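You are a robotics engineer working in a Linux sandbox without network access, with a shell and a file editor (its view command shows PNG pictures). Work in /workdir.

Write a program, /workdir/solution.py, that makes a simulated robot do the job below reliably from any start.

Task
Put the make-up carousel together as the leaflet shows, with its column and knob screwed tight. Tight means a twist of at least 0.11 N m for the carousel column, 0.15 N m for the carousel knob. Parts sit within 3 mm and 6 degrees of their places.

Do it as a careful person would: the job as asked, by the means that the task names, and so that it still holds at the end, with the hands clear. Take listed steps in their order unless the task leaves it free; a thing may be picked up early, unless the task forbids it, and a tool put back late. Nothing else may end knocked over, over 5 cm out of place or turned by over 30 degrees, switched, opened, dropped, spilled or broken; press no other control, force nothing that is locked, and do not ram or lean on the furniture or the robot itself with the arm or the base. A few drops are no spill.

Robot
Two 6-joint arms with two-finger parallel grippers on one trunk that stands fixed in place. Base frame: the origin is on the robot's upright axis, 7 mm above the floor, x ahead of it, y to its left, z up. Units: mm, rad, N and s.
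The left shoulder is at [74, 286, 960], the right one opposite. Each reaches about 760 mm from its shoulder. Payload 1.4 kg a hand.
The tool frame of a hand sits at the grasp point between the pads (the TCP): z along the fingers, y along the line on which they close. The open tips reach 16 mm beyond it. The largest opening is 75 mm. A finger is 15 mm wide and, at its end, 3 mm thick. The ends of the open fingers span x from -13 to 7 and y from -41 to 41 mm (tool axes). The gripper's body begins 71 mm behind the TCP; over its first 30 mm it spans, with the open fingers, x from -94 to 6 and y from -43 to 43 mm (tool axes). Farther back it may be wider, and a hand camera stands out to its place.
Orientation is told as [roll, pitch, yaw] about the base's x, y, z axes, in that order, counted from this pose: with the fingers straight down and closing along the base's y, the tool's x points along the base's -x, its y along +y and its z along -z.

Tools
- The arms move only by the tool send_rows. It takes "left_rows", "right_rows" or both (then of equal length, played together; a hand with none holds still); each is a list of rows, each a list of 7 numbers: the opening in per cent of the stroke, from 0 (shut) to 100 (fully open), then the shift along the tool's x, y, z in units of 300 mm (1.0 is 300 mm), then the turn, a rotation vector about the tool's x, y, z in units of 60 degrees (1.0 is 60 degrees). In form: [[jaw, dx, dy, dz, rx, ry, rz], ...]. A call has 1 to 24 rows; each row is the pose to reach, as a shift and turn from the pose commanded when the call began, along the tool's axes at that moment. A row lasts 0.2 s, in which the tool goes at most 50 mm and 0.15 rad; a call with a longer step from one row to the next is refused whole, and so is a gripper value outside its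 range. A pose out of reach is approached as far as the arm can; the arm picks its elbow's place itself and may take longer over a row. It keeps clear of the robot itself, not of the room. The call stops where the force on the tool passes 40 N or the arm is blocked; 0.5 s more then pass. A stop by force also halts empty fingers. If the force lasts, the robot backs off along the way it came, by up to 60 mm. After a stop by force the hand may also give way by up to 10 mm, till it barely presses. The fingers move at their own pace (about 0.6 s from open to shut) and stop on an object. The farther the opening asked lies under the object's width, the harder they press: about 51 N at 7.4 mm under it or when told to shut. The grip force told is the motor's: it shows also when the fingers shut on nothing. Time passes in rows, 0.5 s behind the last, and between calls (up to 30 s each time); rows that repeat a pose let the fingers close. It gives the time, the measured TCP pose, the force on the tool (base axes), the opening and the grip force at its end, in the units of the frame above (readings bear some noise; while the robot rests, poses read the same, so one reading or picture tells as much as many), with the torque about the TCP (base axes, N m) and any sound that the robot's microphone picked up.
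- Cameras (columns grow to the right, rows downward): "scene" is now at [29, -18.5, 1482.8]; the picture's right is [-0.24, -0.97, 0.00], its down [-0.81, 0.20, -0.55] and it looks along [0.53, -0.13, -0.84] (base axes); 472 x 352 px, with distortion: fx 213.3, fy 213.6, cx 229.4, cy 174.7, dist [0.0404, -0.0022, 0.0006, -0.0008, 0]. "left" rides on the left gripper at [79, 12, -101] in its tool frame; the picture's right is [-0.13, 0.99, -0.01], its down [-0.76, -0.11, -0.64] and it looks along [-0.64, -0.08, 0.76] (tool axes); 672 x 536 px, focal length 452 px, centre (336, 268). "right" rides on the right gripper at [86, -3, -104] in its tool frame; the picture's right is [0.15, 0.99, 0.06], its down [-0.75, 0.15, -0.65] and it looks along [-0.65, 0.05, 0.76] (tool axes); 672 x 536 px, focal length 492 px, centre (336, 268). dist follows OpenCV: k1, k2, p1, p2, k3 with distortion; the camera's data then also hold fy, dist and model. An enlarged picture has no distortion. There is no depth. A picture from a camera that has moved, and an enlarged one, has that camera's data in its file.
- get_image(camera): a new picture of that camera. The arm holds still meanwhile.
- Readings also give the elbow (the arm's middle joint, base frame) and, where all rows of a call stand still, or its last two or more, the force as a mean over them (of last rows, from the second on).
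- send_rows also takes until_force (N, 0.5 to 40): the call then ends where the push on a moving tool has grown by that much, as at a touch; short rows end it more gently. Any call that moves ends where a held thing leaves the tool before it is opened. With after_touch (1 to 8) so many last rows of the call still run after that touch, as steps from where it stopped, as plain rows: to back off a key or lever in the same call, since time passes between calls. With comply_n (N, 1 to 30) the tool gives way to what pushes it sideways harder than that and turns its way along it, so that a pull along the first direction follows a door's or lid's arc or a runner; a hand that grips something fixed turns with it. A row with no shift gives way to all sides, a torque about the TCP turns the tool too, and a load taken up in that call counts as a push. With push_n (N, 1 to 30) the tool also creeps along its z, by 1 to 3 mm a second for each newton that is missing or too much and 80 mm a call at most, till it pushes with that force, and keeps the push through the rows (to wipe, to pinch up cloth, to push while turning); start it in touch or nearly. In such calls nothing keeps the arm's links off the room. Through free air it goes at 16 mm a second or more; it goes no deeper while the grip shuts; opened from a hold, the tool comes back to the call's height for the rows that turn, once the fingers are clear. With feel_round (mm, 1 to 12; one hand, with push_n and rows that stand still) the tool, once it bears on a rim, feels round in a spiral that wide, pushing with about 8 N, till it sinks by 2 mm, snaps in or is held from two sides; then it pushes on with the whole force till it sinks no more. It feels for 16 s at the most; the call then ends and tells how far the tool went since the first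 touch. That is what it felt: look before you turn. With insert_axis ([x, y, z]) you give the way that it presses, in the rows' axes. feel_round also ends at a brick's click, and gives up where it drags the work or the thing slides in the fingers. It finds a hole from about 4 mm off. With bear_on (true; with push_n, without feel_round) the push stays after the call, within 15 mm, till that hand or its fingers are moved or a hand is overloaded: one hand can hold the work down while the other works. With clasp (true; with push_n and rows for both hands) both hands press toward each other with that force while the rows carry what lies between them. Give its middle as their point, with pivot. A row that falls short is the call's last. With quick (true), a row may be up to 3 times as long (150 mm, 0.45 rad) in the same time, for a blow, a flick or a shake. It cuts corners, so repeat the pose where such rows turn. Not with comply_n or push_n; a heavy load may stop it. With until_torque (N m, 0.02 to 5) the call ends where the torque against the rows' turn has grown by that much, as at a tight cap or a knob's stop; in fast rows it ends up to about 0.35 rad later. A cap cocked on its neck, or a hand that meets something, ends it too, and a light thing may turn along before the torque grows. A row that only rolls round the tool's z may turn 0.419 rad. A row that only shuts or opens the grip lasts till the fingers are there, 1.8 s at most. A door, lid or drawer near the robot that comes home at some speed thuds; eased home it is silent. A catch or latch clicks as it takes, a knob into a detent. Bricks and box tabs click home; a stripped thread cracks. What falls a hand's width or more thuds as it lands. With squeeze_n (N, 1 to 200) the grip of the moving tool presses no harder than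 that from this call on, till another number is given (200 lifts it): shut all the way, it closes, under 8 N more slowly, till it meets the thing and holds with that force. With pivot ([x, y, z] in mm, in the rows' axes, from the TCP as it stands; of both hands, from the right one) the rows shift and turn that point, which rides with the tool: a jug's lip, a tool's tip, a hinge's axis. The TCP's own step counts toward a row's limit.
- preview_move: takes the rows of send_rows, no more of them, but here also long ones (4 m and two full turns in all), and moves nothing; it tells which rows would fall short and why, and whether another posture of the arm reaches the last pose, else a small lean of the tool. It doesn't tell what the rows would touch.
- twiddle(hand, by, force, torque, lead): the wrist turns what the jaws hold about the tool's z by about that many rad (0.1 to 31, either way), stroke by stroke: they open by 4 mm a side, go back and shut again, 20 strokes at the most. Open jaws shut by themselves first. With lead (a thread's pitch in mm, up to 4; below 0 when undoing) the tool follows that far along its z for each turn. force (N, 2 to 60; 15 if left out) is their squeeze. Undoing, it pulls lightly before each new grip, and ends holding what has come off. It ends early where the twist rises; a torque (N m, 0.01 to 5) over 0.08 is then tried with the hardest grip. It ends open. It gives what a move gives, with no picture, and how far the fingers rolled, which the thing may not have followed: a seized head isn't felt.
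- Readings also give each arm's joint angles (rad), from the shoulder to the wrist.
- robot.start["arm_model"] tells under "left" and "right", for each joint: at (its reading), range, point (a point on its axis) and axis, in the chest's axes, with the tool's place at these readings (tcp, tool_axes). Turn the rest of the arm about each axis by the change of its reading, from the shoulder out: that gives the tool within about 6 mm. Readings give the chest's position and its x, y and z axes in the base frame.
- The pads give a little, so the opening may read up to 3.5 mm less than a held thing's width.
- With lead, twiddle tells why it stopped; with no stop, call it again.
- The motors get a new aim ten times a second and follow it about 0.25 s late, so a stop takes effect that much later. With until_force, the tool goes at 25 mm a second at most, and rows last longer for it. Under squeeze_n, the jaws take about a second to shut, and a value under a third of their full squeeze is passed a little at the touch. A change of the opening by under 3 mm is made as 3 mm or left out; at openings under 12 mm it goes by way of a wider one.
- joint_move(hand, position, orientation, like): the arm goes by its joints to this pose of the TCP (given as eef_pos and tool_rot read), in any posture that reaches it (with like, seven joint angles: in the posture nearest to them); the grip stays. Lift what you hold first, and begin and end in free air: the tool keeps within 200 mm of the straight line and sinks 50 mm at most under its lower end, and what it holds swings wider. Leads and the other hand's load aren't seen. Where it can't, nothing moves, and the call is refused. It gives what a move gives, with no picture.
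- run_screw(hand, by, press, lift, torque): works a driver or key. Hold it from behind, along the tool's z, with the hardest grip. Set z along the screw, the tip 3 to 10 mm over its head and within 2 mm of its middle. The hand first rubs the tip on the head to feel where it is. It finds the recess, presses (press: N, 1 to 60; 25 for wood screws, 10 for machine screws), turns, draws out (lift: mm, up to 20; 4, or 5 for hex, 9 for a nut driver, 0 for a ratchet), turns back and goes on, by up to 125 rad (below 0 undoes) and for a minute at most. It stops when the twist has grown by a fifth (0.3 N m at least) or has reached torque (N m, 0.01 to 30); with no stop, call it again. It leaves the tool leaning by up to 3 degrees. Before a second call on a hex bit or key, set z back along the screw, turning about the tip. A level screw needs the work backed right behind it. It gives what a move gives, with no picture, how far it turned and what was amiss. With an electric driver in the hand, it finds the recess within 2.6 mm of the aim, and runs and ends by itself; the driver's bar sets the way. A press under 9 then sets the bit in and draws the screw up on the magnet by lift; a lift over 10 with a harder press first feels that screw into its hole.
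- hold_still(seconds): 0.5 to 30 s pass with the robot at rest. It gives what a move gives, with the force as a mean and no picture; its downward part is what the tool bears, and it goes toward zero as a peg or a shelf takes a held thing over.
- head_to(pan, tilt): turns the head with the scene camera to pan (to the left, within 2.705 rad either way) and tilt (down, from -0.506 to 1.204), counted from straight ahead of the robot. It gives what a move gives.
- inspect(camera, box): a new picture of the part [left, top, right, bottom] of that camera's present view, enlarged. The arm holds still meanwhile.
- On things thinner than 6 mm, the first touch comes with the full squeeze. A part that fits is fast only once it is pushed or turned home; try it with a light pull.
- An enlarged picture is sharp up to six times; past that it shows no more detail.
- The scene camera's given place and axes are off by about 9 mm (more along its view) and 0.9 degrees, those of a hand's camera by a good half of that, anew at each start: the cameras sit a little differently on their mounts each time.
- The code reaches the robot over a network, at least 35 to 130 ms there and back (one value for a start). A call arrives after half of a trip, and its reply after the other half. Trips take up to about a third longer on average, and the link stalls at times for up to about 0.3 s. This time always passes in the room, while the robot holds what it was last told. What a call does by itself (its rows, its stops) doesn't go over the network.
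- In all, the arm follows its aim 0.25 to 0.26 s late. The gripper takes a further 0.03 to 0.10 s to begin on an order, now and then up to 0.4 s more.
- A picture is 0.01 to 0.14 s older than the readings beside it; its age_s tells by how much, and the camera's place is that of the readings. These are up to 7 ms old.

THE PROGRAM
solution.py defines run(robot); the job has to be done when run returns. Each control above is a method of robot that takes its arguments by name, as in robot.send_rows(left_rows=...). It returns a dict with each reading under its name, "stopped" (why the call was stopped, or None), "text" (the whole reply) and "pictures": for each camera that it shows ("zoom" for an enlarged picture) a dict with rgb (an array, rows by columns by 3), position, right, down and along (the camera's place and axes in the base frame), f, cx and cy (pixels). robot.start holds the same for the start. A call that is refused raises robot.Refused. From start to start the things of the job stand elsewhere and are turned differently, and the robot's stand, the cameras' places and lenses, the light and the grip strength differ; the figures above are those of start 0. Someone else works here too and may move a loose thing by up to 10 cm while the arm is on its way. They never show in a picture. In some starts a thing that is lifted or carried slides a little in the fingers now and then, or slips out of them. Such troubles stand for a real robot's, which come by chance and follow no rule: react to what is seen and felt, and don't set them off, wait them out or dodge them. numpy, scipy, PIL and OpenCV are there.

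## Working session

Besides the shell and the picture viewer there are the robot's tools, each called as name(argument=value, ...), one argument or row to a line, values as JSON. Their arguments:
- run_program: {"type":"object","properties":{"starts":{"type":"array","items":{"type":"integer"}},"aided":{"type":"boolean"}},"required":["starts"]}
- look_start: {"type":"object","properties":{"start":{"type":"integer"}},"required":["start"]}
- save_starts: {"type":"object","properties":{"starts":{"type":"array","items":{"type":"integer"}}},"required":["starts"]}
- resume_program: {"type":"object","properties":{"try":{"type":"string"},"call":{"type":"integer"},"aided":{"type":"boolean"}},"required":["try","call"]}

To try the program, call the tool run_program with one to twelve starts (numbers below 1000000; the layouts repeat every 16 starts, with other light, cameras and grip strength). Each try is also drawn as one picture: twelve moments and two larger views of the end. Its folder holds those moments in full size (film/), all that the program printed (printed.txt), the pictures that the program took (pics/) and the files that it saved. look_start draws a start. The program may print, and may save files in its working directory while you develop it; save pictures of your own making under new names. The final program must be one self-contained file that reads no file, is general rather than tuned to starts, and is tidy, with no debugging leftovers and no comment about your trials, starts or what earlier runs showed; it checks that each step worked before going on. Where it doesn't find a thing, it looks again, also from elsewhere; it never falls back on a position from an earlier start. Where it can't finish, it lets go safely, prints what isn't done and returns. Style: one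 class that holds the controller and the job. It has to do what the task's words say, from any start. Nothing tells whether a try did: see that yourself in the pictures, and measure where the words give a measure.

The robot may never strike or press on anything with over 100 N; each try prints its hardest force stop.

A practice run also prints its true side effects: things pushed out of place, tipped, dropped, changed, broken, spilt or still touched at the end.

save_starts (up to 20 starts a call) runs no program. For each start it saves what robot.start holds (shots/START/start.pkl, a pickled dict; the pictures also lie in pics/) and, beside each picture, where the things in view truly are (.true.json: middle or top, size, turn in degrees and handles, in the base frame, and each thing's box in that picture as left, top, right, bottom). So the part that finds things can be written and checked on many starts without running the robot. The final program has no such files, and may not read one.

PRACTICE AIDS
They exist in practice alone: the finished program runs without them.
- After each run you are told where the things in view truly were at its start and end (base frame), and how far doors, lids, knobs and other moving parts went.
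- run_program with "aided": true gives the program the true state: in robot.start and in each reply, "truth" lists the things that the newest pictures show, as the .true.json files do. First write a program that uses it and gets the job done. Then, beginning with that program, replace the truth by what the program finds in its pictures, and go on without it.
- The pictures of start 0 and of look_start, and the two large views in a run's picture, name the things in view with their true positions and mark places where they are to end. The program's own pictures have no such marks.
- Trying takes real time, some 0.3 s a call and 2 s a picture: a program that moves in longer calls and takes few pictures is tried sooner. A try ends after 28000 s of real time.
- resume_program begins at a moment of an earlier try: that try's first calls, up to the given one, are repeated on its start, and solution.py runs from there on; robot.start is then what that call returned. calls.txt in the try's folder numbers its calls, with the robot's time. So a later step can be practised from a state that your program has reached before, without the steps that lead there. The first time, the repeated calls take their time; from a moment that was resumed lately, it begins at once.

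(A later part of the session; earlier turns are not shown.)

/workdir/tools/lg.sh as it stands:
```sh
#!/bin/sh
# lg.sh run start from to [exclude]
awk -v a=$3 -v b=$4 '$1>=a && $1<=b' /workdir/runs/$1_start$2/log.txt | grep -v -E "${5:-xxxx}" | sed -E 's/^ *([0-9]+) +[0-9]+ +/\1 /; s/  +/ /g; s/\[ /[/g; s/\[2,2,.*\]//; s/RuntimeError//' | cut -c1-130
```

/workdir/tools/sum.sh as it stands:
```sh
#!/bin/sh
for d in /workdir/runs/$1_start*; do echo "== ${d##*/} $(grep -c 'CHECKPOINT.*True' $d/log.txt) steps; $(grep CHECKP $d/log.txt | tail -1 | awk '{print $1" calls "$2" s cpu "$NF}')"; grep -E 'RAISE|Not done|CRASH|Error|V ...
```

```bash
cd /workdir && tools/sum.sh 037 130 | head -120
```

```text
== 037_start1000 19 steps; 1283 calls 1700 s cpu 103
115 193 staged drop of ring
136 228 ("the ring isn't as it seemed")
761 957 ("the fingers don't get to the knob")
2  806 1012 ('the fingers missed the knob')
854 1086 ("the knob isn't as it seemed")
888 1130 ('the knob has moved')
== 037_start1003 11 steps; 828 calls 1147 s cpu 112
140 223 staged drop of ring
2  162 262 ("the ring isn't as it seemed")
639 832 staged drop of column
4  675 894 ('a column is nowhere to be seen')
821 1143 ("the column isn't as it seemed")
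828 1147 PRINT Not done: fitting the column, tightening the column, fitting the upper tier, fitting the knob, tightening the knob
== 037_start1008 14 steps; 1013 calls 1608 s cpu 156
124 198 ("the ring isn't where it should be")
797 1134 staged drop of knob
2  834 1215 ('a knob is nowhere to be seen')
934 1446 ("the knob isn't as it seemed")
2  970 1524 ('a knob is nowhere to be seen')
1013 1608 PRINT Not done: fitting the knob, tightening the knob, fitting the cup, fitting the cup, fitting the cup.
== 037_start1009 10 steps; 699 calls 1029 s cpu 155
78 136 ("the cup isn't where it should be")
262 363 staged drop of divider
6  522 671 ('a divider is nowhere to be seen')
699 1029 PRINT Not done: fitting the divider, fitting the column, tightening the column, fitting the upper tier, fitting the knob
== 037_start1015 10 steps; 657 calls 1009 s cpu 151
360 459 staged drop of divider
6  470 610 ('a divider is nowhere to be seen')
657 1009 PRINT Not done: fitting the divider, fitting the column, tightening the column, fitting the upper tier, fitting the knob
== 037_start1027 18 steps; 1155 calls 1609 s cpu 109
635 874 ("the fingers don't get to the upper tier")
942 1381 staged drop of cup
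1030 1503 ('the cup is out of reach')
1055 1535 ("the upper tier isn't where it should be")
7 1074 1556 ('the cup is out of reach')
1155 1609 PRINT Not done: fitting the cup.
== 037_start1031 19 steps; 1292 calls 1763 s cpu 115
527 623 staged drop of column
4  564 692 ('a column is nowhere to be seen')
== 037_start1060 19 steps; 1176 calls 1507 s cpu 82
781 970 staged drop of knob
== 037_start1064 19 steps; 1071 calls 1423 s cpu 82
632 810 staged drop of upper tier
977 1309 ('the cup has shifted in the fingers')
== 037_start1072 4 steps; 364 calls 656 s cpu 100
176 264 staged drop of lower tier
5  213 350 ('a lower tier is nowhere to be seen')
364 656 PRINT Not done: fitting the lower tier, fitting the divider, fitting the divider, fitting the divider, fitting the divide
== 037_start1076 18 steps; 1190 calls 1830 s cpu 253
1018 1396 staged drop of cup
5 1059 1512 ("the cup isn't as it seemed")
1190 1830 PRINT Not done: fitting the cup.
== 037_start1079 4 steps; 735 calls 1035 s cpu 177
2  182 283 ('no grip brings the lower tier to its place')
463 628 ('no grip brings the foot to its place')
6  568 769 ('a lower tier is nowhere to be seen')
735 1035 PRINT Not done: fitting the lower tier, fitting the divider, fitting the divider, fitting the divider, fitting the divid
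```

```bash
cd /workdir && tools/lg.sh 037 1079 0 50 | head -90
```

```text
1 survey
9 look H 
9 calibrate left
11 look l 4.4 rin81(3.0,0d) div56(4.7,1d) div53(3.9,0d) div49(2.9,1d) div49(4.3,0d) div51(4.0,0d) col66(4.9,1d) upp52(4.8,0d) hol5
14 look l 5.1 foo63(1.8,0d) div57(5.0,0d) div58(3.9,0d) div57(5.0,1d) col60(2.2,0d) upp62(4.3,0d)
16 look l 1.7 foo67(1.5,0d) rin75 col68 upp55(1.5,0d) cup!26(1.6,0d)
19 look l 2.9 foo69(1.8,0d) low67(1.3,0d)
21 look l 1.0 foo64(1.4,0d) rin76 low54(1.2,0d) div60 col65 upp58(1.5,0d)
23 look l 0.4 foo60 rin76 low59 col65 upp57
24 calibrate right
26 look r 14.0 div53(3.0,2d) div50(5.2,1d) div63(10.2,1d) div68(7.2,0d) cup86(5.7,1d) cup65(5.5,1d) hol49(4.8,0d)
28 look r 18.8 rin71(7.7,1d) div66(5.3,0d) div58(2.0,1d) div68(5.2,1d) div67(5.7,1d)
31 look r 3.0 div73 cup!19 cup!11 cup!23
33 look r 4.7 foo50 rin82(3.0,1d) col64(1.3,0d) upp66
35 look r 0.5 cup!17 cup!12 cup54(6.1,2d)
37 look r 2.0 rin75 col59
38 survey
44 look H foo69 rin54(2.0,0d) low65 div82(2.4,0d) div78(2.2,0d) div75(2.0,0d) div72(1.7,0d) div72(2.0,0d) div66(2.0,0d) col65(1.3,
44 CHECKPOINT prepare () True cpu 15
44 place_foot
44 set_aside lower tier
44 take lower tier #24
44 tow lower tier
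44 reach_for left lower tier [-51. 43.5 24.5] 0
46 look l 1.7 low64
47 jaw 0.0 41.4
49 settled 1 [-0.3 0.6 -1.5] 0.1d lag [-1. -0. -2.] room 0.50
50 look l 0.2 low63
```

```bash
cd /workdir && tools/lg.sh 037 1079 50 330 'settled|jaw' | head -150
```

```text
50 look l 0.2 low63
57 survey
64 look H foo69(4.2,0d) rin56(3.7,0d) low57(28.0,1d) div82(3.5,0d) div76(3.3,0d) div76(3.5,0d) div72(3.6,0d) div71(3.5,0d) div66(3
64 tow lower tier
64 reach_for left lower tier [-101.1 57.7 26.8] 0
66 look l 1.3 foo56 rin86 low55 col54 upp53
69 look l 0.9 foo!28 rin81 low56 col54 upp52
76 survey
83 look H foo68(2.8,0d) rin55(2.8,0d) low66(10.9,5d) div83(2.4,0d) div77(2.6,0d) div75(2.6,0d) div72(2.6,0d) div72(2.6,0d) div66(2
83 tow lower tier
83 reach_for left lower tier [-56.1 38.1 24.5] 0
85 look l 2.2 foo64(1.5,0d) low63(1.5,0d)
89 look l 1.1 foo63 low61
97 survey
104 look H foo69(1.9,0d) rin55(1.7,0d) low60(23.6,0d) div83(1.6,0d) div77(1.6,0d) div76(1.6,0d) div72(1.7,0d) div72(1.7,0d) div67(
104 tow lower tier
104 reach_for left lower tier [-81.1 86.1 26.5] 0
106 look l 0.5 foo61 low55
110 look l 0.4 foo!29 low48
117 survey
124 look H foo69 rin55 low65(7.9,3d) div83 div78 div76 div72 div72 div65 col65 upp69 cup93 cup68 hol60
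124 found knob [0, 1] 1s (0, [466.0, 154.0, 14.0], -0.01, False)
124 tow lower tier
124 reach_for left lower tier [-31.9 59.4 24.1] 0
126 look l 0.6 low63
129 look l 1.1 low61
136 survey
143 look H foo68 rin55 low62(25.6,0d) div84 div77 div75 div72 div71 div66 col66 upp68 kno73 cup93 cup68 hol59
143 tow lower tier
143 reach_for left lower tier [-51.2 106.7 26.6] 0
145 look l 0.1 foo57 low55 kno62
148 look l 0.3 foo51 low42 kno57
155 survey
162 look H foo69 rin55 low66(9.2,0d) div83 div78 div77 div72 div73 div67 col66 upp69 kno72 cup94 cup68 hol60
162 tow lower tier
162 reach_for left lower tier [-30. 61.8 24.1] 0
164 look l 0.8 foo67 low63
167 look l 0.5 foo66 low58
175 survey
182 look H foo69 rin54 low64(17.4,1d) div84 div78 div77 div73 div72 div66 col66 upp69 kno72 cup93 cup69 hol60
182 RAISE ('no grip brings the lower tier to its place')
182 PRINT Trouble: no grip brings the lower tier to its place.
182 recover
182 survey
188 look H foo69 rin55 low65 div84 div78 div75 div72 div73 div66 col66 upp68 kno73 cup94 cup68 hol60
188 place_foot
188 set_aside lower tier
188 take lower tier #24
188 tow lower tier
188 reach_for left lower tier [-16. 64.2 24.1] 0
190 look l 0.3 low65
193 look l 0.6 low61
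200 survey
207 look H foo69 rin54 low57(39.0,2d) div83 div78 div76 div71 div72 div67 col66 upp69 kno!20 cup93 cup68 hol60
207 found knob [0, 1, 2] 1s
207 tow lower tier
207 reach_for left lower tier [-41.9 48.5 25.9] 0
209 look l 0.5 low66 col47
212 look l 0.5 foo60 low62
219 survey
226 look H foo68 rin54 low55(36.9,1d) div81 div76 div75 div72 div72 div67 col66 upp68 cup93 cup68 hol61
226 found knob [0, 1, 2] 1s
226 tow lower tier
226 reach_for left lower tier [54.8 -12.5 23.4] 0
228 look l 0.5 foo61 low71
231 look l 0.9 foo61 low60
238 survey
245 look H foo69 rin55 low61(27.4,3d) div84 div78 div76 div72 div72 div66 col66 upp69 cup94 cup67 hol61
245 found knob [0, 1, 2] 1s
245 tow lower tier
245 reach_for left lower tier [-45.1 43.2 26.1] 0
247 look l 0.7 low66
251 look l 0.5 low63
256 TEXT heard: thud, thud, thud
258 survey
265 look H foo68 rin54 low62(25.0,7d) div84 div77 div76 div72 div72 div66 col67 upp69 cup94 cup67 hol60
265 found knob [0, 1, 2] 1s
265 tow lower tier
265 reach_for left lower tier [34. -44.7 23.9] 0
267 look l 0.3 low66
271 look l 1.4 low65
278 survey
285 look H foo68 rin55 low64(22.1,1d) div84 div77 div76 div72 div72 div67 col67 upp69 cup93 cup69 hol61
285 found knob [0, 1, 2] 1s
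285 tow lower tier
285 reach_for left lower tier [-9.3 61.8 26.1] 0
287 look l 0.4 low65
291 look l 0.4 low58
298 survey
305 look H foo68 rin55 low60(36.3,2d) div84 div77 div76 div72 div72 div68 col66 upp68 cup93 cup67 hol60
305 found knob [0, 1, 2] 1s
305 tow lower tier
305 reach_for left lower tier [100. 55.9 26. ] 0
307 look l 0.5 foo52 low62 upp51
311 look l 0.3 foo57 low59 upp51
319 survey
326 look H foo68 rin55 low62(17.0,2d) div84 div78 div77 div73 div72 div66 col66 upp69 cup94 cup68 hol61
326 found knob [0, 1, 2] 1s
326 RAISE ('no grip brings the lower tier to its place')
326 PRINT Trouble: no grip brings the lower tier to its place.
326 recover
326 survey
```

View /workdir/runs/037_start1079/film.png

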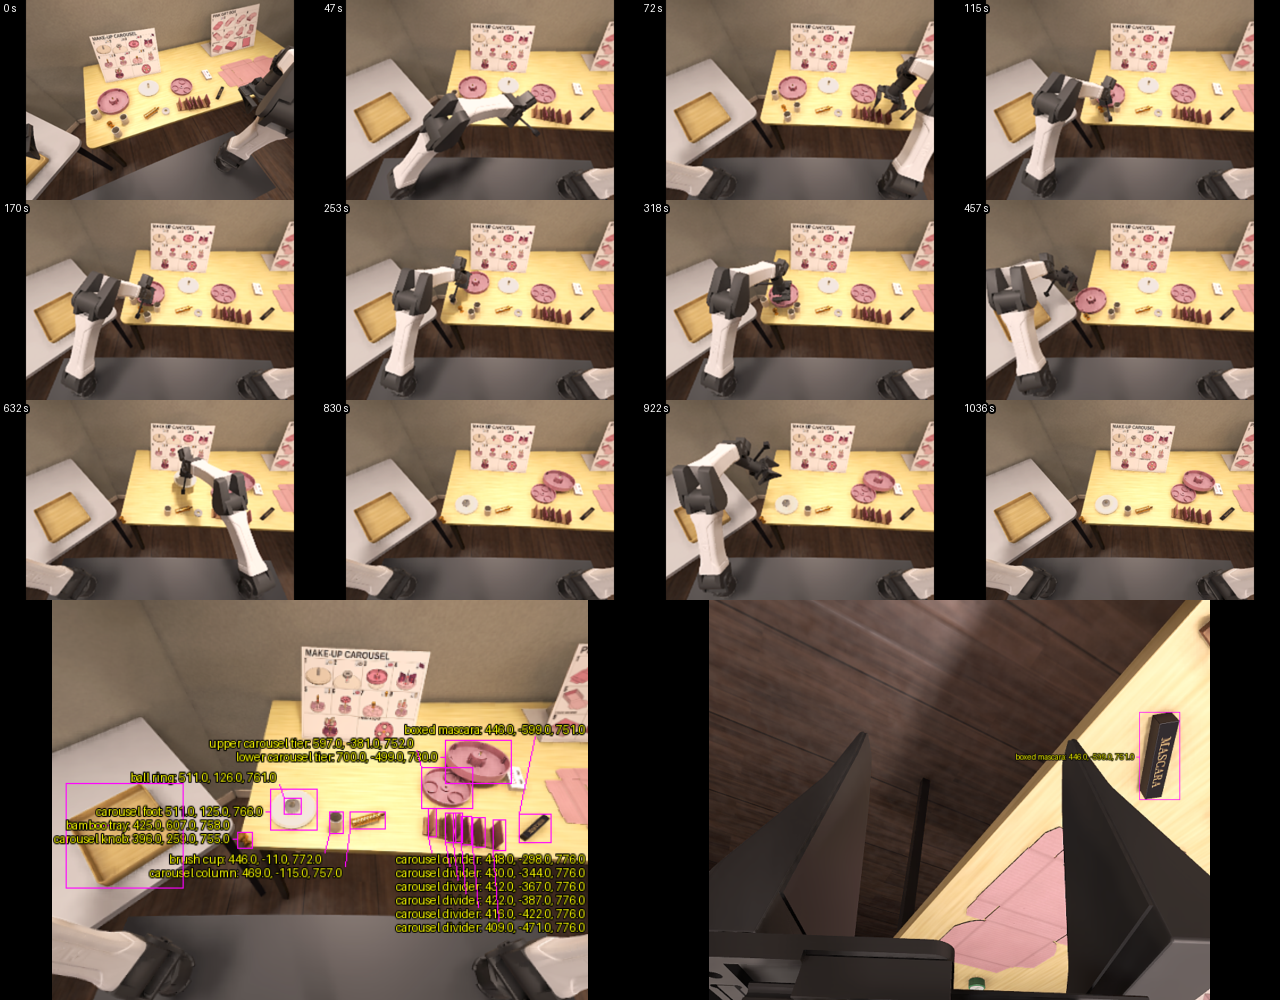

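```bash
cd /workdir && echo '{}' > tmp/stage.json && cat src/b_vision.py
```

```text
# ---------------------------------------------------------------- pictures

def camera_pose(picture):
    out = shift(*picture["position"])
    axes = np.c_[picture["right"], picture["down"], picture["along"]]
    out[:3, :3] = Rotation.from_matrix(axes).as_matrix()
    return out


def make_view(picture, arm=None):
    """A picture without distortion; arm is the one that carries its camera."""
    image = cv2.GaussianBlur(np.asarray(picture["rgb"], np.float32), (0, 0), 0.7)
    return Record(image=image, size=np.array(image.shape[1::-1]), f=picture["f"],
                  centre=np.array([picture["cx"], picture["cy"]]) - 0.5,
                  given=camera_pose(picture), arm=arm, fields={})


def project(view, points):
    """The pixels of points that are given in the camera's frame."""
    return points[..., :2] / np.maximum(points[..., 2:], 1) * view.f + view.centre


def in_picture(view, pixels, border=3):
    return ((pixels > border) & (pixels < view.size - 1 - border)).all(-1)


def sample(image, pixels):
    """The image at pixels (rows, columns, 2); zero outside of it."""
    return cv2.remap(image, pixels.astype(np.float32), None, cv2.INTER_LINEAR)


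def edge_directions(image):
    """For each pixel, how strong an edge it is on and which way that runs."""
    dx, dy = (cv2.Sobel(image, -1, *order, scale=1 / 8) for order in ((1, 0), (0, 1)))
    xx, yy, xy = (cv2.transform(a * b, np.ones((1, 3))) for a, b in ((dx, dx), (dy, dy), (dx, dy)))
    energy = xx + yy + 1e-3
    cosine, sine = (yy - xx) / energy, -2 * xy / energy
    strength = energy / (energy + 12 + cv2.GaussianBlur(energy, (0, 0), 2) / 2)
    return cv2.merge([strength * wave
                      for wave in (cosine, sine, 2 * cosine ** 2 - 1, 2 * sine * cosine)])


def edge_field(view, blur):
    if not view.fields:
        view.fields[0] = edge_directions(view.image)
    if blur not in view.fields:
        view.fields[blur] = cv2.GaussianBlur(view.fields[0], (0, 0), blur)
    return view.fields[blur]


def edge_match(view, edges, poses, blur):
    """How well the edge points lie on the picture's edges, for each of the poses."""
    count = len(edges)
    ends = np.r_[edges[:, :3], edges[:, :3] + edges[:, 3:]]
    ends = np.c_[ends, np.ones(2 * count)].T.astype(np.float32)
    lens = np.array([[view.f, 0, view.centre[0]], [0, view.f, view.centre[1]], [0, 0, 1]])
    scores = []
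    for first in range(0, len(poses), 1000):
        rows = (lens @ poses[first:first + 1000, :3]).astype(np.float32)
        depth = np.maximum(rows[:, 2] @ ends, 1)
        u, v = rows[:, 0] @ ends / depth, rows[:, 1] @ ends / depth
        du, dv = u[:, count:] - u[:, :count], v[:, count:] - v[:, :count]
        square = du * du + dv * dv + 1e-9
        cosine, sine = (du * du - dv * dv) / square, 2 * du * dv / square
        field = cv2.remap(edge_field(view, blur), u[:, :count], v[:, :count], cv2.INTER_NEAREST)
        scores.append((field[..., 0] * cosine + field[..., 1] * sine
                       + field[..., 2] * (2 * cosine * cosine - 1)
                       + field[..., 3] * (2 * sine * cosine)).mean(1))
    return np.concatenate(scores) * np.hypot(blur, 1) / 2


def thinned(rows, count):
    """At most count of the rows, spread evenly over them."""
    return rows[np.linspace(0, len(rows) - 1, min(count, len(rows))).astype(int)]


def edge_geometry(view, edges, pose):
    """Pixels and normals of edge points, and their slopes by twist and by growth."""
    points = apply(pose, edges[:, :3])
    pixels = project(view, points)
    along = unit(project(view, points + 0.1 * edges[:, 3:] @ pose[:3, :3].T) - pixels)
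    normals = np.c_[along[:, 1], -along[:, 0]]
    depth = points[:, 2:]
    pull = np.c_[normals, -(normals * points[:, :2] / depth).sum(1)] * view.f / depth
    pull = pull @ pose[:3, :3]
    return pixels, normals, np.c_[pull, np.cross(edges[:, :3], pull), (pull * edges[:, :3]).sum(1)]


def nearest_edges(view, pixels, normals, reach):
    """For each half pixel along the normals, the nearest edge's offset and strength."""
    offsets = np.arange(-reach - 1, reach + 1.01, 0.5)
    line = pixels[:, None] + normals[:, None] * offsets[:, None]
    beside = (normals[:, ::-1] * (1, -1))[:, None]
    colours = sum(sample(view.image, line + k * beside) for k in (-1, 0, 1)) / 3
    slope = length(colours[:, 2:] - colours[:, :-2]) * in_picture(view, line[:, 1:-1], 1)
    before, here, after = slope[:, :-2], slope[:, 1:-1], slope[:, 2:]
    offsets = offsets[2:-2]
    nearby = cv2.dilate(slope, np.ones((1, 11)))[:, 1:-1]
    peak = (here >= before) & (here > after) & (here > np.maximum(2.5, 0.12 * nearby))
    exact = offsets + 0.25 * (before - after) / np.minimum(before - 2 * here + after, -1e-6)
    index = np.arange(len(offsets))
    left = np.maximum.accumulate(np.where(peak, index, -999), axis=1)
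    right = np.minimum.accumulate(np.where(peak, index, 999)[:, ::-1], axis=1)[:, ::-1]
    nearest = np.where(index - left < right - index, left, right).clip(0, index[-1])
    return (np.take_along_axis(np.where(peak, exact, 99), nearest, 1),
            np.take_along_axis(peak * here / (here + 3), nearest, 1))


def snap(view, edges, pose, root, starts, widths):
    """Slide an outline onto the picture's edges from each start; keep the best.

    The outline's twist and growth are root @ u, where u has a unit normal prior.
    """
    origin = starts[0]
    change = root @ origin
    pixels, normals, slopes = edge_geometry(view, edges, displaced(pose, change))
    slopes = slopes @ root
    reach = int(min(np.abs((starts - origin) @ slopes.T).max() + 2.5 * widths[0] + 1, 20))
    offsets, strengths = nearest_edges(view, pixels, normals, reach)
    rows, u = np.arange(len(edges)), starts.copy()
    products = (slopes[:, :, None] * slopes[:, None]).reshape(len(edges), -1)
    independent = min(1.0, 60 / len(edges))
    for width in widths:
        expected = (u - origin) @ slopes.T
        column = np.round((expected + reach) * 2).astype(int).clip(0, 4 * reach)
        miss = offsets[rows, column] - expected
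        weight = strengths[rows, column] / (1 + (miss / width) ** 2) ** 2
        trust = weight * independent / (0.6 * width) ** 2
        information = (trust @ products).reshape(-1, 7, 7) + np.eye(7)
        u += np.linalg.solve(information, ((trust * miss) @ slopes - u)[..., None])[..., 0]
    scores = weight.mean(1) - (u * u).sum(1) / (4 * len(edges) * independent)
    best = scores.argmax()
    return Record(u=u[best], information=information[best], score=scores[best],
                  weights=weight[best])


def displaced(pose, change):
    """The pose after twists in its own frame, with its axes stretched by the growth."""
    out = pose @ motion(change[..., :6])
    out[..., :3, :3] *= 1 + change[..., 6, None, None]
    return out


def fit_outline(view, edges_at, pose, spread, random):
    """Find an outline in a picture, near the pose expected in the camera's frame.

    edges_at gives its visible edge points at a pose; spread is the covariance of
    its twist and growth. Gives None where too little of it is in sight.
    """
    edges = edges_at(pose)
    if len(edges) < 12:
        return None
    root = np.linalg.cholesky(spread)
    slopes = edge_geometry(view, edges, pose)[2] @ root
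    squares, axes = np.linalg.eigh(slopes.T @ slopes / len(edges))

    def around(centres, pixels, count):
        """Guesses near the centres that move the outline by about so many pixels."""
        steps = random.normal(size=(count, len(centres), 7)) / np.sqrt(1 + squares / pixels ** 2)
        steps[0] = 0
        return (centres + steps @ axes.T).reshape(-1, 7)

    guesses = np.zeros((1, 7))
    if squares[-1] > 9:
        few = thinned(edges, 70)
        count = int(np.clip(40 * np.sqrt(1 + squares / 9).prod(), 200, 4000))
        pool = around(guesses, 1e3, count) * 1.2
        for blur, keep in ((4, 24), (4, 12), (1.5, 6), (1.5, 3)):
            match = edge_match(view, few, displaced(pose, pool @ root.T), blur)
            pool = pool[np.argsort(0.004 * (pool * pool).sum(1) - match)[:200]]
            guesses = []
            while len(pool) and len(guesses) < keep:
                guesses.append(pool[0])
                pool = pool[((pool - pool[0]) @ axes) ** 2 @ squares > blur ** 2 + 4]
            guesses = np.array(guesses)
            pool = around(guesses, blur, 50)
    pixels = min(2.5, np.sqrt(squares[-1]))
    best = max((snap(view, thinned(edges, 200), pose, root, around(guess[None], 2 * pixels, 40),
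                     (3, 2, 1.5, 1, 1, 0.8)) for guess in guesses), key=lambda fit: fit.score)
    if (best.u @ axes) ** 2 @ squares > 4:
        edges = edges_at(pose @ motion((root @ best.u)[:6]))
        if len(edges) < 12:
            return None
    best = snap(view, edges, pose, root, around(best.u[None], pixels / 2, 16), (1.5, 1, 0.8, 0.8))
    best = snap(view, edges, pose, root, best.u[None], (0.8, 0.8, 0.8))
    unroot = np.linalg.inv(root)
    return Record(score=best.score, weights=best.weights, edges=edges,
                  pose=displaced(pose, root @ best.u), pull=unroot.T @ best.information @ best.u,
                  information=unroot.T @ (best.information - np.eye(7)) @ unroot)


MAP_CELL, MAP_CORNER = 3, np.array([150, -800])
MAP_POINTS = np.dstack([*(np.indices((280, 500)) * MAP_CELL + MAP_CORNER[:, None, None]),
                        np.zeros((280, 500))])


def on_map(values, points):
    """A table map's values under points in the world."""
    cells = ((points[..., :2] - MAP_CORNER) / MAP_CELL).round().astype(int)
    cells = cells.clip(0, np.array(values.shape) - 1)
    return values[cells[..., 0], cells[..., 1]]


def tints(colours):
    """Brightness, redness and blueness of colours, on log scales."""
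    logs = np.log(colours + 4)
    return np.stack([logs[..., 1], logs[..., 0] - logs[..., 1], logs[..., 2] - logs[..., 1]], -1)


def colour_masks(tint):
    """For each colour, which pixels can have it, by their tints counted from the table's."""
    bright, red, blue = np.moveaxis(tint, -1, 0)
    pink = (red > 0.07) & (blue > 0) & (red + blue > 0.18) & (bright > -1)
    # A strong light turns the rim of a divider pink.
    gleaming = cv2.morphologyEx(np.uint8(pink), cv2.MORPH_TOPHAT, np.ones((19, 19))) > 0
    table = (abs(red + bright / 10) < 0.07) & (abs(blue) < 0.11) & (abs(bright + 0.35) < 0.55)
    masks = dict(pink=pink, table=table, lit=table & (bright > -0.5),
                 plum=(red > 0.14) & (blue > 0.07 + bright / 10) & ((red - bright > 0.6) | gleaming),
                 gold=(blue < -0.17) & (red + blue < 0.12),
                 pale=(red < 0.15) & (blue > -0.15) & (bright > -1))
    return {colour: np.float32(mask) for colour, mask in masks.items()}
```

```bash
cd /workdir && cat src/c_estimate.py
```

```text
# ---------------------------------------------------------------- the job

TABLE, SCALE, HEAD = 0, 1, slice(2, 8)
GOOD_FIT, SURE_FIT = 0.41, 0.46
NUDGED = np.array([4, 4, 0.3, 0.005, 0.005, 0.1])
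SLIPPED = np.array([4, 0.3, 4, 0.03, 0.15, 0.03])
SEARCH_ORDER = ("lower tier", "upper tier", "foot", "divider", "cup", "column", "knob", "ring")
# The ways in which a loose part may rest: as it was laid out, on another side, or on another part.
USUAL, TOPPLED, PROPPED = range(3)
FOREIGN_HEIGHT, TRUNK_RADIUS, ARMS_APART = 28, 140, 12
JOINT_SPARE, RISE, PINCH = 0.06, 65, 19
ABOVE, BEHIND, ALONG = np.array([(1, 0), (0.1, 1), (0, 1)])
PITCH, MOST_TURNS, SNUG, TIGHT = 1.25, 12, 0.22, 0.42
ATTEMPTS, MOST_STEPS, REGRASP_COST = 6, 40, 6
# The detours that are tried first, as changes of the joints midway, early and late on a way.
LIFT, STRETCH = np.array([(0, -1, 0, 1, 0, 0), (0, 0.5, -1, 0.5, 0, 0)])
EMPTY_DETOURS = [np.outer((up, 0, 0), LIFT) for up in np.arange(0, 0.8, 0.1)]
LOADED_DETOURS = sorted((np.outer((0.5, 0.6, 0.6), up * LIFT) + np.outer((out, 0, 0), STRETCH)
                         for up in np.arange(0, 0.5, 0.04) for out in (0, 0.15, 0.3)), key=np.linalg.norm)


class CarouselJob:
    """The estimate of the world, the control of both arms and the job's steps."""

    def __init__(self, robot):
        self.robot = robot
        self.random = np.random.default_rng(0)
        self.state = np.array([738.0, 1.0, 0, 0, 0, 0, 0, 0])
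        self.covariance = np.diag([10, 0.05, 5, 5, 8, 0.01, 0.01, 0.01]) ** 2
        self.arms = [self.make_arm("left", 1), self.make_arm("right", -1)]
        self.parts = [Record(slot=self.add_states(np.zeros(6)), kind=kind, shape=shape, pose=None,
                             parent=None, arm=None, seat=None, fitted=False, tight=False,
                             way=USUAL, marked=True, upright=0, doubted=False, seen=None, style=None)
                      for kind, shape in SHAPES.items() for _ in range(COUNTS.get(kind, 1))]
        self.foot, self.ring, self.lower, self.column, self.upper, self.knob, self.holder = (
            part for part in self.parts if part.kind not in COUNTS)
        self.lens = robot.start["pictures"]["scene"]
        self.table_room = self.free_room = np.full(MAP_POINTS.shape[:2], 999.0)
        self.overview = self.reserved = None
        self.prepared, self.mishaps = False, 0
        self.note(robot.start)

    # ------------------------------------------------------------ the estimate

    @property
    def scale(self):
        return self.state[SCALE]

    def add_states(self, spreads):
        first = len(self.state)
        self.state = np.pad(self.state, (0, len(spreads)))
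        self.covariance = np.pad(self.covariance, (0, len(spreads)))
        self.covariance[first:, first:] = np.diag(spreads) ** 2
        return slice(first, len(self.state))

    def make_arm(self, name, side):
        base, read = shift(60, side * 300, 960), read_pose(self.robot.start, name)
        return Record(name=name, side=side, base=base, read=read, aim=read,
                      joints=joints_for(base, read), directions=np.zeros(6),
                      opening=STROKE, jaw=STROKE,
                      mount=inverse(read) @ camera_pose(self.robot.start["pictures"][name]),
                      mount_slot=self.add_states([3.3, 3.3, 4.5, 0.006, 0.006, 0.006]),
                      base_slot=self.add_states(BASE_ERRORS),
                      error_slot=self.add_states(np.ones(JOINT_ERRORS.size + len(BUILD_ERRORS))),
                      drift_slot=self.add_states(DRIFT))

    def note(self, reply):
        """Take in the readings that a call gave."""
        self.reply = reply
        for arm in self.arms:
            arm.opening = reply[arm.name + "_grip_width"]
            self.note_pose(arm, read_pose(reply, arm.name))

    def note_pose(self, arm, read):
        joints = joints_for(arm.base, read)
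        change = joints - arm.joints
        arm.read, arm.joints = read, joints
        arm.directions = np.clip(arm.directions + change / 0.003, -1, 1)
        arm.frames = joint_frames(arm.base, joints)
        arm.twists = error_twists(arm.frames, joints, arm.directions)
        # What the error model leaves over is new at every posture.
        kept, slot = np.exp(-length(change) / 0.5), arm.drift_slot
        self.state[slot] *= kept
        self.covariance[slot] *= kept
        self.covariance[:, slot] *= kept
        self.unsettle(arm, np.sqrt(1 - kept ** 2) * np.interp(joints[2], (0.3, 0.9), (2.5, 1)))

    def floor(self):
        """The base frame in the world, and the slopes of its twist by the state."""
        slopes = np.zeros((6, len(self.state)))
        slopes[2, TABLE] = -1
        return shift(z=-self.state[TABLE]), slopes

    def corrected(self, pose, slopes, slot):
        """A pose and its slopes, after the twist that the state holds in a slot."""
        pose = pose @ motion(self.state[slot])
        slopes[:, slot] += adjoint(pose)
        return pose, slopes

    def locate_hand(self, arm):
        error, slopes = self.floor()
        twist, twist_slopes = base_error(arm.joints, self.state[arm.base_slot])
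        slopes[:, arm.base_slot] = adjoint(error @ arm.base) @ twist_slopes
        error = error @ arm.base @ motion(twist) @ inverse(arm.base)
        for twists, step in zip(arm.twists, motion(arm.twists @ self.state[arm.error_slot])):
            slopes[:, arm.error_slot] += adjoint(error) @ twists
            error = error @ step
        return self.corrected(error @ arm.read, slopes, arm.drift_slot)

    def locate_camera(self, view):
        if view.arm:
            hand, slopes = self.locate_hand(view.arm)
            return self.corrected(hand @ view.arm.mount, slopes, view.arm.mount_slot)
        floor, slopes = self.floor()
        return self.corrected(floor @ view.given, slopes, HEAD)

    def locate_carrier(self, part):
        if part.arm:
            return self.locate_hand(part.arm)
        if part.parent:
            return self.locate(part.parent)
        return np.eye(4), np.zeros((6, len(self.state)))

    def locate(self, part):
        carrier, slopes = self.locate_carrier(part)
        return self.corrected(carrier @ part.pose, slopes, part.slot)

    def where(self, part):
        return self.locate(part)[0]

    def hand(self, arm):
        return self.locate_hand(arm)[0]

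    def loosen(self, part, spreads, frame=None):
        """Allow for a motion of the part, given in a frame (level axes if none)."""
        pose = self.where(part)
        frame = shift(*self.middle(part)) if frame is None else frame
        root = adjoint(inverse(pose) @ frame) * spreads
        self.covariance[part.slot, part.slot] += root @ root.T

    def middle(self, part):
        return self.where(part)[:3] @ (0, 0, part.shape.height * self.scale / 2, 1)

    def put(self, part, pose, spreads, parent=None, arm=None, frame=None, kept=(0,) * 6):
        """Set a part's pose in the world and what carries it from now on.

        What is known of the twist components that are marked in kept is carried
        over. These and the new spreads are in the frame (level axes if none).
        """
        slopes = self.locate(part)[1] if any(kept) else 0
        part.parent, part.arm = parent, arm
        carrier, carrier_slopes = self.locate_carrier(part)
        part.pose = inverse(carrier) @ pose
        frame = shift(*self.middle(part)) if frame is None else frame
        rows = ((adjoint(inverse(pose) @ frame) * kept) @ adjoint(inverse(frame))
                @ (slopes - carrier_slopes))
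        self.covariance[part.slot] = rows @ self.covariance
        self.covariance[:, part.slot] = self.covariance @ rows.T
        self.loosen(part, spreads, frame)

    def spread(self, slopes, blur):
        return slopes @ self.covariance @ slopes.T + np.diag(blur ** 2)

    def update(self, fit):
        """Take a fitted outline into the estimate."""
        cross = self.covariance @ fit.slopes.T
        gain = cross @ np.linalg.inv(np.eye(7) + fit.information @ self.spread(fit.slopes, fit.blur))
        self.state += gain @ fit.pull
        self.covariance -= gain @ fit.information @ cross.T
        self.covariance = (self.covariance + self.covariance.T) / 2
        for part in self.known():
            part.pose = part.pose @ motion(self.state[part.slot])
            self.state[part.slot] = 0

    def known(self):
        return [part for part in self.parts if part.pose is not None]

    def of_kind(self, kind):
        return [part for part in self.parts if part.kind == kind]

    def lose(self, part):
        part.pose = part.parent = part.arm = part.seen = None
        part.fitted = part.tight = False

    def in_holder(self, part):
        return part.kind == "divider" and not (part.arm or part.parent) and part.pose[2, 2] > 0.93

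    def robot_balls(self, arm):
        """Balls that fill an arm and its hand, in the world."""
        return np.r_[move_balls(self.hand(arm), hand_balls(arm.opening, arm.mount[:3, 3])),
                     move_balls(self.floor()[0], arm_balls(arm.frames))]

    # ------------------------------------------------------------ seeing

    def view_from(self, picture, arm=None):
        """A view, with what stands in the way of sight at this moment."""
        view = make_view(picture, arm)
        if arm:
            self.note_pose(arm, view.given @ inverse(arm.mount))
        view.balls = move_balls(inverse(self.locate_camera(view)[0]),
                                np.vstack([self.robot_balls(each) for each in self.arms]))
        return view

    def hand_view(self, arm):
        return self.view_from(self.robot.get_image(camera=arm.name)["pictures"][arm.name], arm)

    def in_sight(self, view, part, pose, seen, points):
        """Which points of a part can be seen; pose is in the world, seen in the camera."""
        local = apply(seen, points)
        shown = in_picture(view, project(view, local)) & (local[:, 2] > 40)
        if not shown.any():
            return shown
        eye = inverse(seen)[:3, 3]
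        shown &= ~hidden_by_part(part.shape, points / self.scale, eye / self.scale, -0.4)
        shown &= ~hidden_by_balls(view.balls, local, np.zeros(3))
        line = unit(local.mean(0))
        size = length(local - local.mean(0)).max()
        for other in self.known():
            if other is part:
                continue
            frame = inverse(pose) @ self.where(other)
            middle = (seen @ frame)[:3] @ (0, 0, other.shape.height / 2, 1)
            reach = size + 1.1 * np.hypot(other.shape.radius, other.shape.height / 2)
            if length(middle - line * (middle @ line)) < reach:
                both = apply(inverse(frame), np.r_[points, [eye]]) / self.scale
                shown &= ~hidden_by_part(other.shape, both[:-1], both[-1], 0)
        return shown

    def visible_edges(self, view, part, pose, seen):
        edges = outline(part.shape, inverse(seen)[:3, 3] / self.scale, part.marked) * self.scale
        if self.in_holder(part):
            edges = edges[edges[:, 2] > 12]
        return edges[self.in_sight(view, part, pose, seen, edges[:, :3])]

    def fit(self, view, part, sighted=False):
        """Fit a part's outline near where it is expected; None if it isn't in sight.

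        A part that was just sighted in this view keeps to its place in it.
        """
        camera, camera_slopes = self.locate_camera(view)
        pose, slopes = self.locate(part)
        seen = inverse(camera) @ pose
        slopes = np.r_[adjoint(inverse(pose)) @ (slopes - camera_slopes),
                       np.eye(1, len(self.state), SCALE) / self.scale]
        blur = 0.1 * np.r_[1, 1, 1, np.full(4, 1 / part.shape.radius)]
        spread = 1.5 * self.spread(slopes, 4 * blur)
        facing = abs(unit(inverse(seen)[:3, 3])[1]) if part.kind == "divider" else np.inf
        # Seen edge on, a plate tells little of how it lies within its own plane.
        blur[[0, 2, 4]] *= 1 + 1.5 / max(facing, 0.08) ** 2
        blur *= 10 if part is self.holder else 1
        if sighted:
            across = np.c_[np.cross(unit(inverse(seen)[:3, 3]), np.eye(3)), np.zeros((3, 4))]
            spread = np.linalg.inv(np.linalg.inv(spread) + across.T @ across / 3 ** 2)
        fit = fit_outline(view, lambda at: self.visible_edges(view, part, pose, at),
                          seen, spread, self.random)
        if fit:
            fit.slopes, fit.blur, fit.facing = slopes, blur, facing
        return fit

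    def surprise(self, fit):
        """The square of how far a fit would move the estimate, in standard deviations."""
        spread = self.spread(fit.slopes, fit.blur)
        pull = np.linalg.solve(np.eye(7) + fit.information @ spread, fit.pull)
        return pull @ spread @ pull

    def freedom(self, part):
        """What moves if a part does so unnoticed: the body, its spreads and their frame."""
        if part.arm:
            return part, SLIPPED, self.hand(part.arm)
        if not part.fitted:
            return part, NUDGED, None
        wide = (self.lower, self.upper) if self.lower.fitted else (self.foot,)
        return self.foot, NUDGED * (part in wide), None

    def observe(self, view, part):
        """Look for a part where it is expected, then as far off as it may have moved.

        True if it is there, False if it isn't, None if the view can't tell.
        """
        fit = self.fit(view, part)
        if not fit or len(fit.edges) < np.clip(len(part.shape.edges) / 5, 35, 90):
            return None
        edge_on = fit.facing < 0.15
        if edge_on and (fit.score < GOOD_FIT or self.surprise(fit) > 16):
            return None
        body, spreads, frame = self.freedom(part)
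        if fit.score < SURE_FIT + 0.05 and spreads.any() and not edge_on:
            before = self.covariance.copy()
            self.loosen(body, spreads, frame)
            second = self.fit(view, part)
            self.covariance = before
            if second and second.score > fit.score + 0.05 and len(second.edges) >= 35:
                fit = second
        if fit.score < GOOD_FIT or (self.surprise(fit) > 25 and not spreads.any()):
            return False
        for share in (0.1, 0.3, 1, 3):
            if self.surprise(fit) > 16:
                self.loosen(body, spreads * share, frame)
                if view.arm:
                    self.unsettle(view.arm, 1)
        self.update(fit)
        return True

    def look(self, view, parts=None):
        """Observe the parts in a view, the clearest first, and note which were seen."""
        camera = inverse(self.locate_camera(view)[0])

        def clearness(part):
            pose = self.where(part)
            edges = self.visible_edges(view, part, pose, camera @ pose)
            return len(edges) * (part.kind != "divider")

        parts = sorted(parts or self.known(), key=clearness, reverse=True)
        before, outcomes = self.snapshot(), []
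        # A false first match makes the others fail, so then another part goes first.
< truncated lines 318-426 >
...rn("x", tilts) @ centred).reshape(-1, 4, 4)
        if part.kind == "divider":
            if way == USUAL:
                return spins(72)[:36] @ shift(z=8 * self.scale)
            leans = turn("x", np.radians([0, 20, 40, 60, 75, 90])) @ turn("y", [0.2, 0, 0, 0, 0, 0])
            heights = shift(z=self.scale * np.array([31, 31, 28, 23, 16, 8]))
            return (yaws[:, None] @ heights @ leans @ centred).reshape(-1, 4, 4)
        if (shape.colour, way) == ("gold", USUAL) or (part.kind, way) == ("cup", TOPPLED):
            return yaws @ shift(z=shape.radius * self.scale) @ turn("y", 90 * DEG) @ centred
        return np.eye(4)[None]

    def likely_poses(self, view, part, rests, colours, fresh):
        """The places on the table where a part's colour and outline match best."""
        camera = inverse(self.locate_camera(view)[0])
        coloured = colours[part.shape.colour]
        density, grown = cv2.blur(coloured * fresh, (25, 25)), cv2.dilate(coloured, np.ones((3, 3)))
        border = edge_directions(cv2.merge([cv2.GaussianBlur(30 * coloured, (0, 0), 1)] * 3))
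        view = Record(**{**vars(view),
                         "fields": {0: (edge_field(view, 0) + border) * fresh[..., None]}})
        dx, dy = grid(*[np.arange(-51, 52, 3.0)] * 2)
        height = (rests[0] @ (0, 0, part.shape.height * 0.8, 1))[2]
        poses, scores = [np.zeros((0, 4, 4))], [[]]
        for x, y in zip(*grid(np.arange(290, 900, 105), np.arange(-680, 640, 105))):
            spots = np.c_[x + dx, y + dy, height + 0 * dx]
            near = sample(density, project(view, apply(camera, spots))[None])[0] > 0.06
            near &= (on_map(self.table_room, spots) > 0) & (self.reach_to(spots).min(0) < 790)
            for rest in rests if near.any() else ():
                eye = inverse(camera @ shift(x, y) @ rest)[:3, 3] / self.scale
                edges = outline(part.shape, eye, part.shape.fold <= 2)
                edges = thinned(edges[~hidden_by_part(part.shape, edges[:, :3], eye, -0.4)], 48)
                trial = shift(x + dx[near], y + dy[near]) @ rest
                points = apply(camera @ trial, coloured_points(part.shape, eye)[:20] * self.scale)
                covered = sample(grown, project(view, points)).mean(1)
                match = edge_match(view, edges * self.scale, camera @ trial, 1.5)
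                match *= np.minimum(covered / (0.8 if part.kind == "divider" else 0.25), 1) ** 2
                best = np.argsort(-match)[:40]
                poses.append(trial[best])
                scores.append(match[best])
        poses = np.vstack(poses)[np.argsort(-np.concatenate(scores))]
        return spaced(poses, 11, 8 + COUNTS.get(part.kind, 0))

    def silhouettes(self, view, parts, margin=1):
        """A mask of the pixels that show one of the parts, with a margin of so many more."""
        camera = inverse(self.locate_camera(view)[0])
        mask = np.zeros(view.image.shape[:2], np.float32)
        for part in parts:
            for piece in part.shape.pieces:
                points = apply(camera @ self.where(part), piece * self.scale)
                if points[:, 2].min() > 20:
                    hull = cv2.convexHull(project(view, points).round().astype(np.int32))
                    cv2.fillConvexPoly(mask, hull, 1)
        return cv2.dilate(mask, np.ones((2 * margin + 1,) * 2))

    def unexplained(self, view, ignored=()):
        return 1 - self.silhouettes(view, [part for part in self.known() if part not in ignored])

    def supports(self, part, way):
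        """The parts on which another may rest in a way."""
        if way != PROPPED:
            return [self.holder] * (part.kind == "divider")
        return [other for other in (self.lower, self.upper, self.foot)[:3 - self.lower.fitted]
                if other.pose is not None and other is not part and not other.arm]

    def let_fall(self, view, part, pose):
        """A pose, moved along the line of sight till the part meets the table or another part."""
        points = apply(pose, part.shape.inside * self.scale)
        steps = np.outer(np.arange(-60, 90, 2), unit(points.mean(0) - self.locate_camera(view)[0][:3, 3]))
        moved = (points + steps[:, None]).reshape(-1, 3)
        gaps = np.min([moved[:, 2]] + [self.distance(other, moved) for other in self.known()], 0)
        meets = (gaps.reshape(len(steps), -1) < 1).sum(1) > 2
        return shift(*steps[(meets[1:] > meets[:-1]).argmax()]) @ pose

    def sightings(self, view, part, way, colours):
        """The poses in which a view may show a part that rests in a way."""
        rests, supports = self.rest_poses(part, way), self.supports(part, way)
        fresh = self.unexplained(view, supports)
        if way != PROPPED:
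            return self.likely_poses(view, part, rests, colours, fresh)
        return [self.let_fall(view, part, pose) for support in supports
                for pose in self.likely_poses(view, part, shift(z=self.middle(support)[2] + 10) @ rests,
                                              colours, fresh * self.silhouettes(view, [support], 20))]

    def looks_right(self, view, part, seen, colours):
        """Whether a part, so seen, has its colour; and, unless it is propped up, bare table round it."""
        def share(colour, points):
            return sample(colours[colour], project(view, apply(seen, points))[None]).mean()

        shape = part.shape
        covered = share(shape.colour, coloured_points(shape, inverse(seen)[:3, 3]) * self.scale)
        if part.kind == "divider" and (
                covered < 0.55 or share("plum", shape.edges[:, :3] * 1.25 - 6 * UP) > 0.8
                or share("pink", shape.inside) > share("plum", shape.inside) + 0.5):
            return False
        # Only its stud tells one end of the column from the other.
        if part is self.column and share("table", circle_edge(6, 102)[:, :3] * self.scale) > 0.85:
            return False
        around = apply(inverse(self.where(part)) @ shift(*self.middle(part)[:2]),
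                       circle_edge(max(shape.radius, shape.height / 2) + 22, 0)[:, :3])
        return covered > 0.45 if part.way == PROPPED else covered > 0.25 and share("table", around) > 0.2

    def overlaps(self, part):
        """Whether a part, where it is thought to be, would run into another."""
        points = apply(self.where(part), part.shape.inside * self.scale)
        least = 6 if part.kind == "divider" and part.upright else -0.5 if part.upright else -2
        return any(self.distance(other, points).min() < least
                   for other in self.known() if other not in (part, self.holder))

    def distance(self, part, points):
        """Signed distance of points in the world from a part."""
        local = apply(inverse(self.where(part)), points) / self.scale
        return distance_to(part.shape, local) * self.scale

    def try_out(self, view, part, way, pose, colours):
        """Fit a lost part that may rest at a pose in a way; None unless the view bears that out."""
        plate = part.kind == "divider"
        askew = way == PROPPED or (plate and way == TOPPLED)
        lean = 0.03 if part.kind in ("divider", "knob", "column") or way != USUAL else 0.001
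        resting = (8, 0.15, 0.15) if askew else (20 * lean, lean, lean)
        least = SURE_FIT + 0.06 if askew else GOOD_FIT if plate else SURE_FIT
        fresh = self.unexplained(view, self.supports(part, way))
        part.way, part.marked, part.upright = way, part.shape.fold <= 2 and not askew, 0 if askew else np.inf
        self.put(part, pose, (3 + 3 * askew, 3, *resting, 4 * lean))
        fit = (way == PROPPED or not self.overlaps(part)) and self.fit(view, part, sighted=True)
        good = (fit and fit.score > least and fit.facing > 0.3 * askew and len(fit.edges) > 35 * askew
                and self.looks_right(view, part, fit.pose, colours)
                and sample(fresh, project(view, apply(fit.pose, part.shape.inside))[None]).mean() > 0.1)
        part.pose = None
        if not good:
            return None
        part.doubted = way != USUAL or (self.prepared and (plate or fit.score < SURE_FIT + 0.12))
        fit.guess, fit.spreads = (way, pose), (200, 200, *resting, 20 * lean)
        fit.merit = (fit.score - 0.3 - 0.05 * (way == PROPPED)) * np.sqrt(len(fit.edges))
        return fit

    def find(self, view, kind, ways, earlier=()):
        """Search a view of the table for the lost parts of one kind that rest in one of the ways."""
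        lost = [part for part in self.of_kind(kind) if part.pose is None]
        if not lost:
            return
        colours, wanted = self.view_colours(view), len(lost)
        guesses = [(way, pose) for way in ways for pose in self.sightings(view, lost[0], way, colours)]
        fits = [self.try_out(view, lost[0], *guess, colours) for guess in (*earlier, *guesses)]
        fits = sorted(filter(None, fits), key=lambda fit: -fit.merit)
        for first in fits:
            fit = (lost and first.score > fits[0].score - 0.1
                   and self.try_out(view, lost[0], *first.guess, colours))
            if fit:
                part = lost.pop(0)
                self.put(part, fit.guess[1], fit.spreads)
                self.update(fit)
                if part.shape.fold > 2:
                    self.observe_turn(view, part)
        if len(lost) < wanted:
            self.find(view, kind, ways, [fit.guess for fit in fits])

    def find_all(self, view):
        """Search a view for the lost parts; after every other mishap, also where they may have fallen."""
        fallen = self.prepared and self.mishaps % 2
        for kind in SEARCH_ORDER:
            if kind != "divider":
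                self.find(view, kind, (USUAL, TOPPLED, PROPPED)[:1 + self.prepared + fallen])
                continue
            if fallen:
                self.find(view, kind, (TOPPLED, PROPPED))
            self.find(view, kind, [USUAL])
            if view is self.overview:
                self.find_holder(view)
        for kind in SEARCH_ORDER:
            self.find(view, kind, [TOPPLED])

    def forget_missing(self, view):
        """Give up the places of the loose parts that a view of the table doesn't bear out."""
        camera, colours = inverse(self.locate_camera(view)[0]), self.view_colours(view)
        for part in self.loose():
            if part.seen and part.kind == "divider" and not part.parent:
                part.seen = bool(self.looks_right(view, part, camera @ self.where(part), colours))
            if part.seen is False:
                self.lose(part)

    def find_carousel(self, view):
        """See anew where the carousel stands and how its tiers are turned."""
        base = self.lower if self.lower.fitted else self.foot
        if base.fitted and base.seen is False:
            now, colours = self.where(base), self.view_colours(view)
            rests = shift(*-now[:2, 3]) @ now[None]
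            for pose in self.likely_poses(view, base, rests, colours, 1 - self.silhouettes(view, []))[:1]:
                self.put(self.foot, pose @ inverse(now) @ self.foot.pose, NUDGED)
            self.look(view)
        dividers = [part for part in self.of_kind("divider") if part.fitted]

        def match(pose):
            self.lower.pose = pose
            return sum(fit.score for fit in (self.fit(view, part) for part in dividers) if fit)

        if self.lower.fitted:
            self.observe_turn(view, self.upper if self.upper.fitted else self.lower)
        if len(dividers) < len(SLOTS) and any(part.seen is False for part in dividers):
            self.lower.pose = max(self.lower.pose @ spins(6), key=match)

    def find_holder(self, view):
        """Search for the holder under the dividers that stand in it."""
        poses = np.array([self.where(part) for part in self.known() if self.in_holder(part)])
        if self.holder.seen or len(poses) < 3:
            return
        self.lose(self.holder)
        camera, shape = inverse(self.locate_camera(view)[0]), self.holder.shape
        guess = (shift(*np.median(poses[:, :2, 3], 0))
                 @ turn("z", np.angle(-np.exp(2j * heading(poses)).sum()) / 2))
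        x, y, yaw = grid(np.arange(-50, 51, 2), np.arange(-26, 27, 2), np.arange(-14, 15, 1.5) * DEG)
        poses = guess @ turn("z", yaw) @ shift(x, y)
        eye = inverse(camera @ guess)[:3, 3] / self.scale
        edges = shape.edges[~hidden_by_part(shape, shape.edges[:, :3], eye, -0.4)]
        masked = Record(**{**vars(view),
                           "fields": {0: edge_field(view, 0) * self.unexplained(view)[..., None]}})
        poses = poses[np.argsort(-edge_match(masked, edges * self.scale, camera @ poses, 1.5))]
        fits = []
        for pose in spaced(poses, 6, 8):
            self.put(self.holder, pose, (2, 2, 0.02, 0.001, 0.001, 0.02))
            fits.append((self.fit(view, self.holder, sighted=True), pose))
        fit, pose = max(fits, key=lambda pair: pair[0].score if pair[0] else 0)
        self.put(self.holder, pose, (30, 30, 0.02, 0.001, 0.001, 0.2))
        if fit and fit.score > GOOD_FIT:
            self.update(fit)

    def observe_top(self, view, part):
        """Weigh up which long edge of a divider has the round corners, and take that as its top."""
        pose, marks = self.where(part), part.shape.edges[:part.shape.marks] * self.scale
        seen = inverse(self.locate_camera(view)[0]) @ pose
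        over = shift(z=part.shape.height * self.scale) @ turn("x", np.pi)
        for sign, way in ((1, np.eye(4)), (-1, over)):
            shown = marks[self.in_sight(view, part, pose @ way, seen @ way, marks[:, :3])]
            if len(shown):
                part.upright += sign * len(shown) * (edge_match(view, shown, seen[None] @ way, 0.7)[0] - 0.1)
        if part.upright < 0:
            part.upright *= -1
            self.put(part, pose @ over, np.zeros(6), part.parent, part.arm, kept=(1,) * 6)

    def observe_turn(self, view, part):
        """Find how a tier is turned, from scratch, by its ribs or seats."""
        pose, shape = self.where(part), part.shape
        seen = inverse(self.locate_camera(view)[0]) @ pose
        fine = turn("z", np.arange(-5, 5, 0.5) * DEG)
        turns, scores = [], []
        for coarse in turn("z", (np.arange(0, 360 / shape.fold, 10) + 5 - 180 / shape.fold) * DEG):
            marks = shape.edges[:shape.marks] * self.scale
            marks = marks[self.in_sight(view, part, pose @ coarse, seen @ coarse, marks[:, :3])]
            if len(marks) > 12:
                turns += list(coarse @ fine)
                scores += list(edge_match(view, marks, seen @ coarse @ fine, 0.7))
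        if turns:
            part.marked = True
            self.put(part, pose @ turns[np.argmax(scores)], (0.5, 0.5, 0, 0, 0, 0.02),
                     part.parent, part.arm, pose, kept=(1, 1, 1, 1, 1, 0))
        return self.observe(view, part)
```

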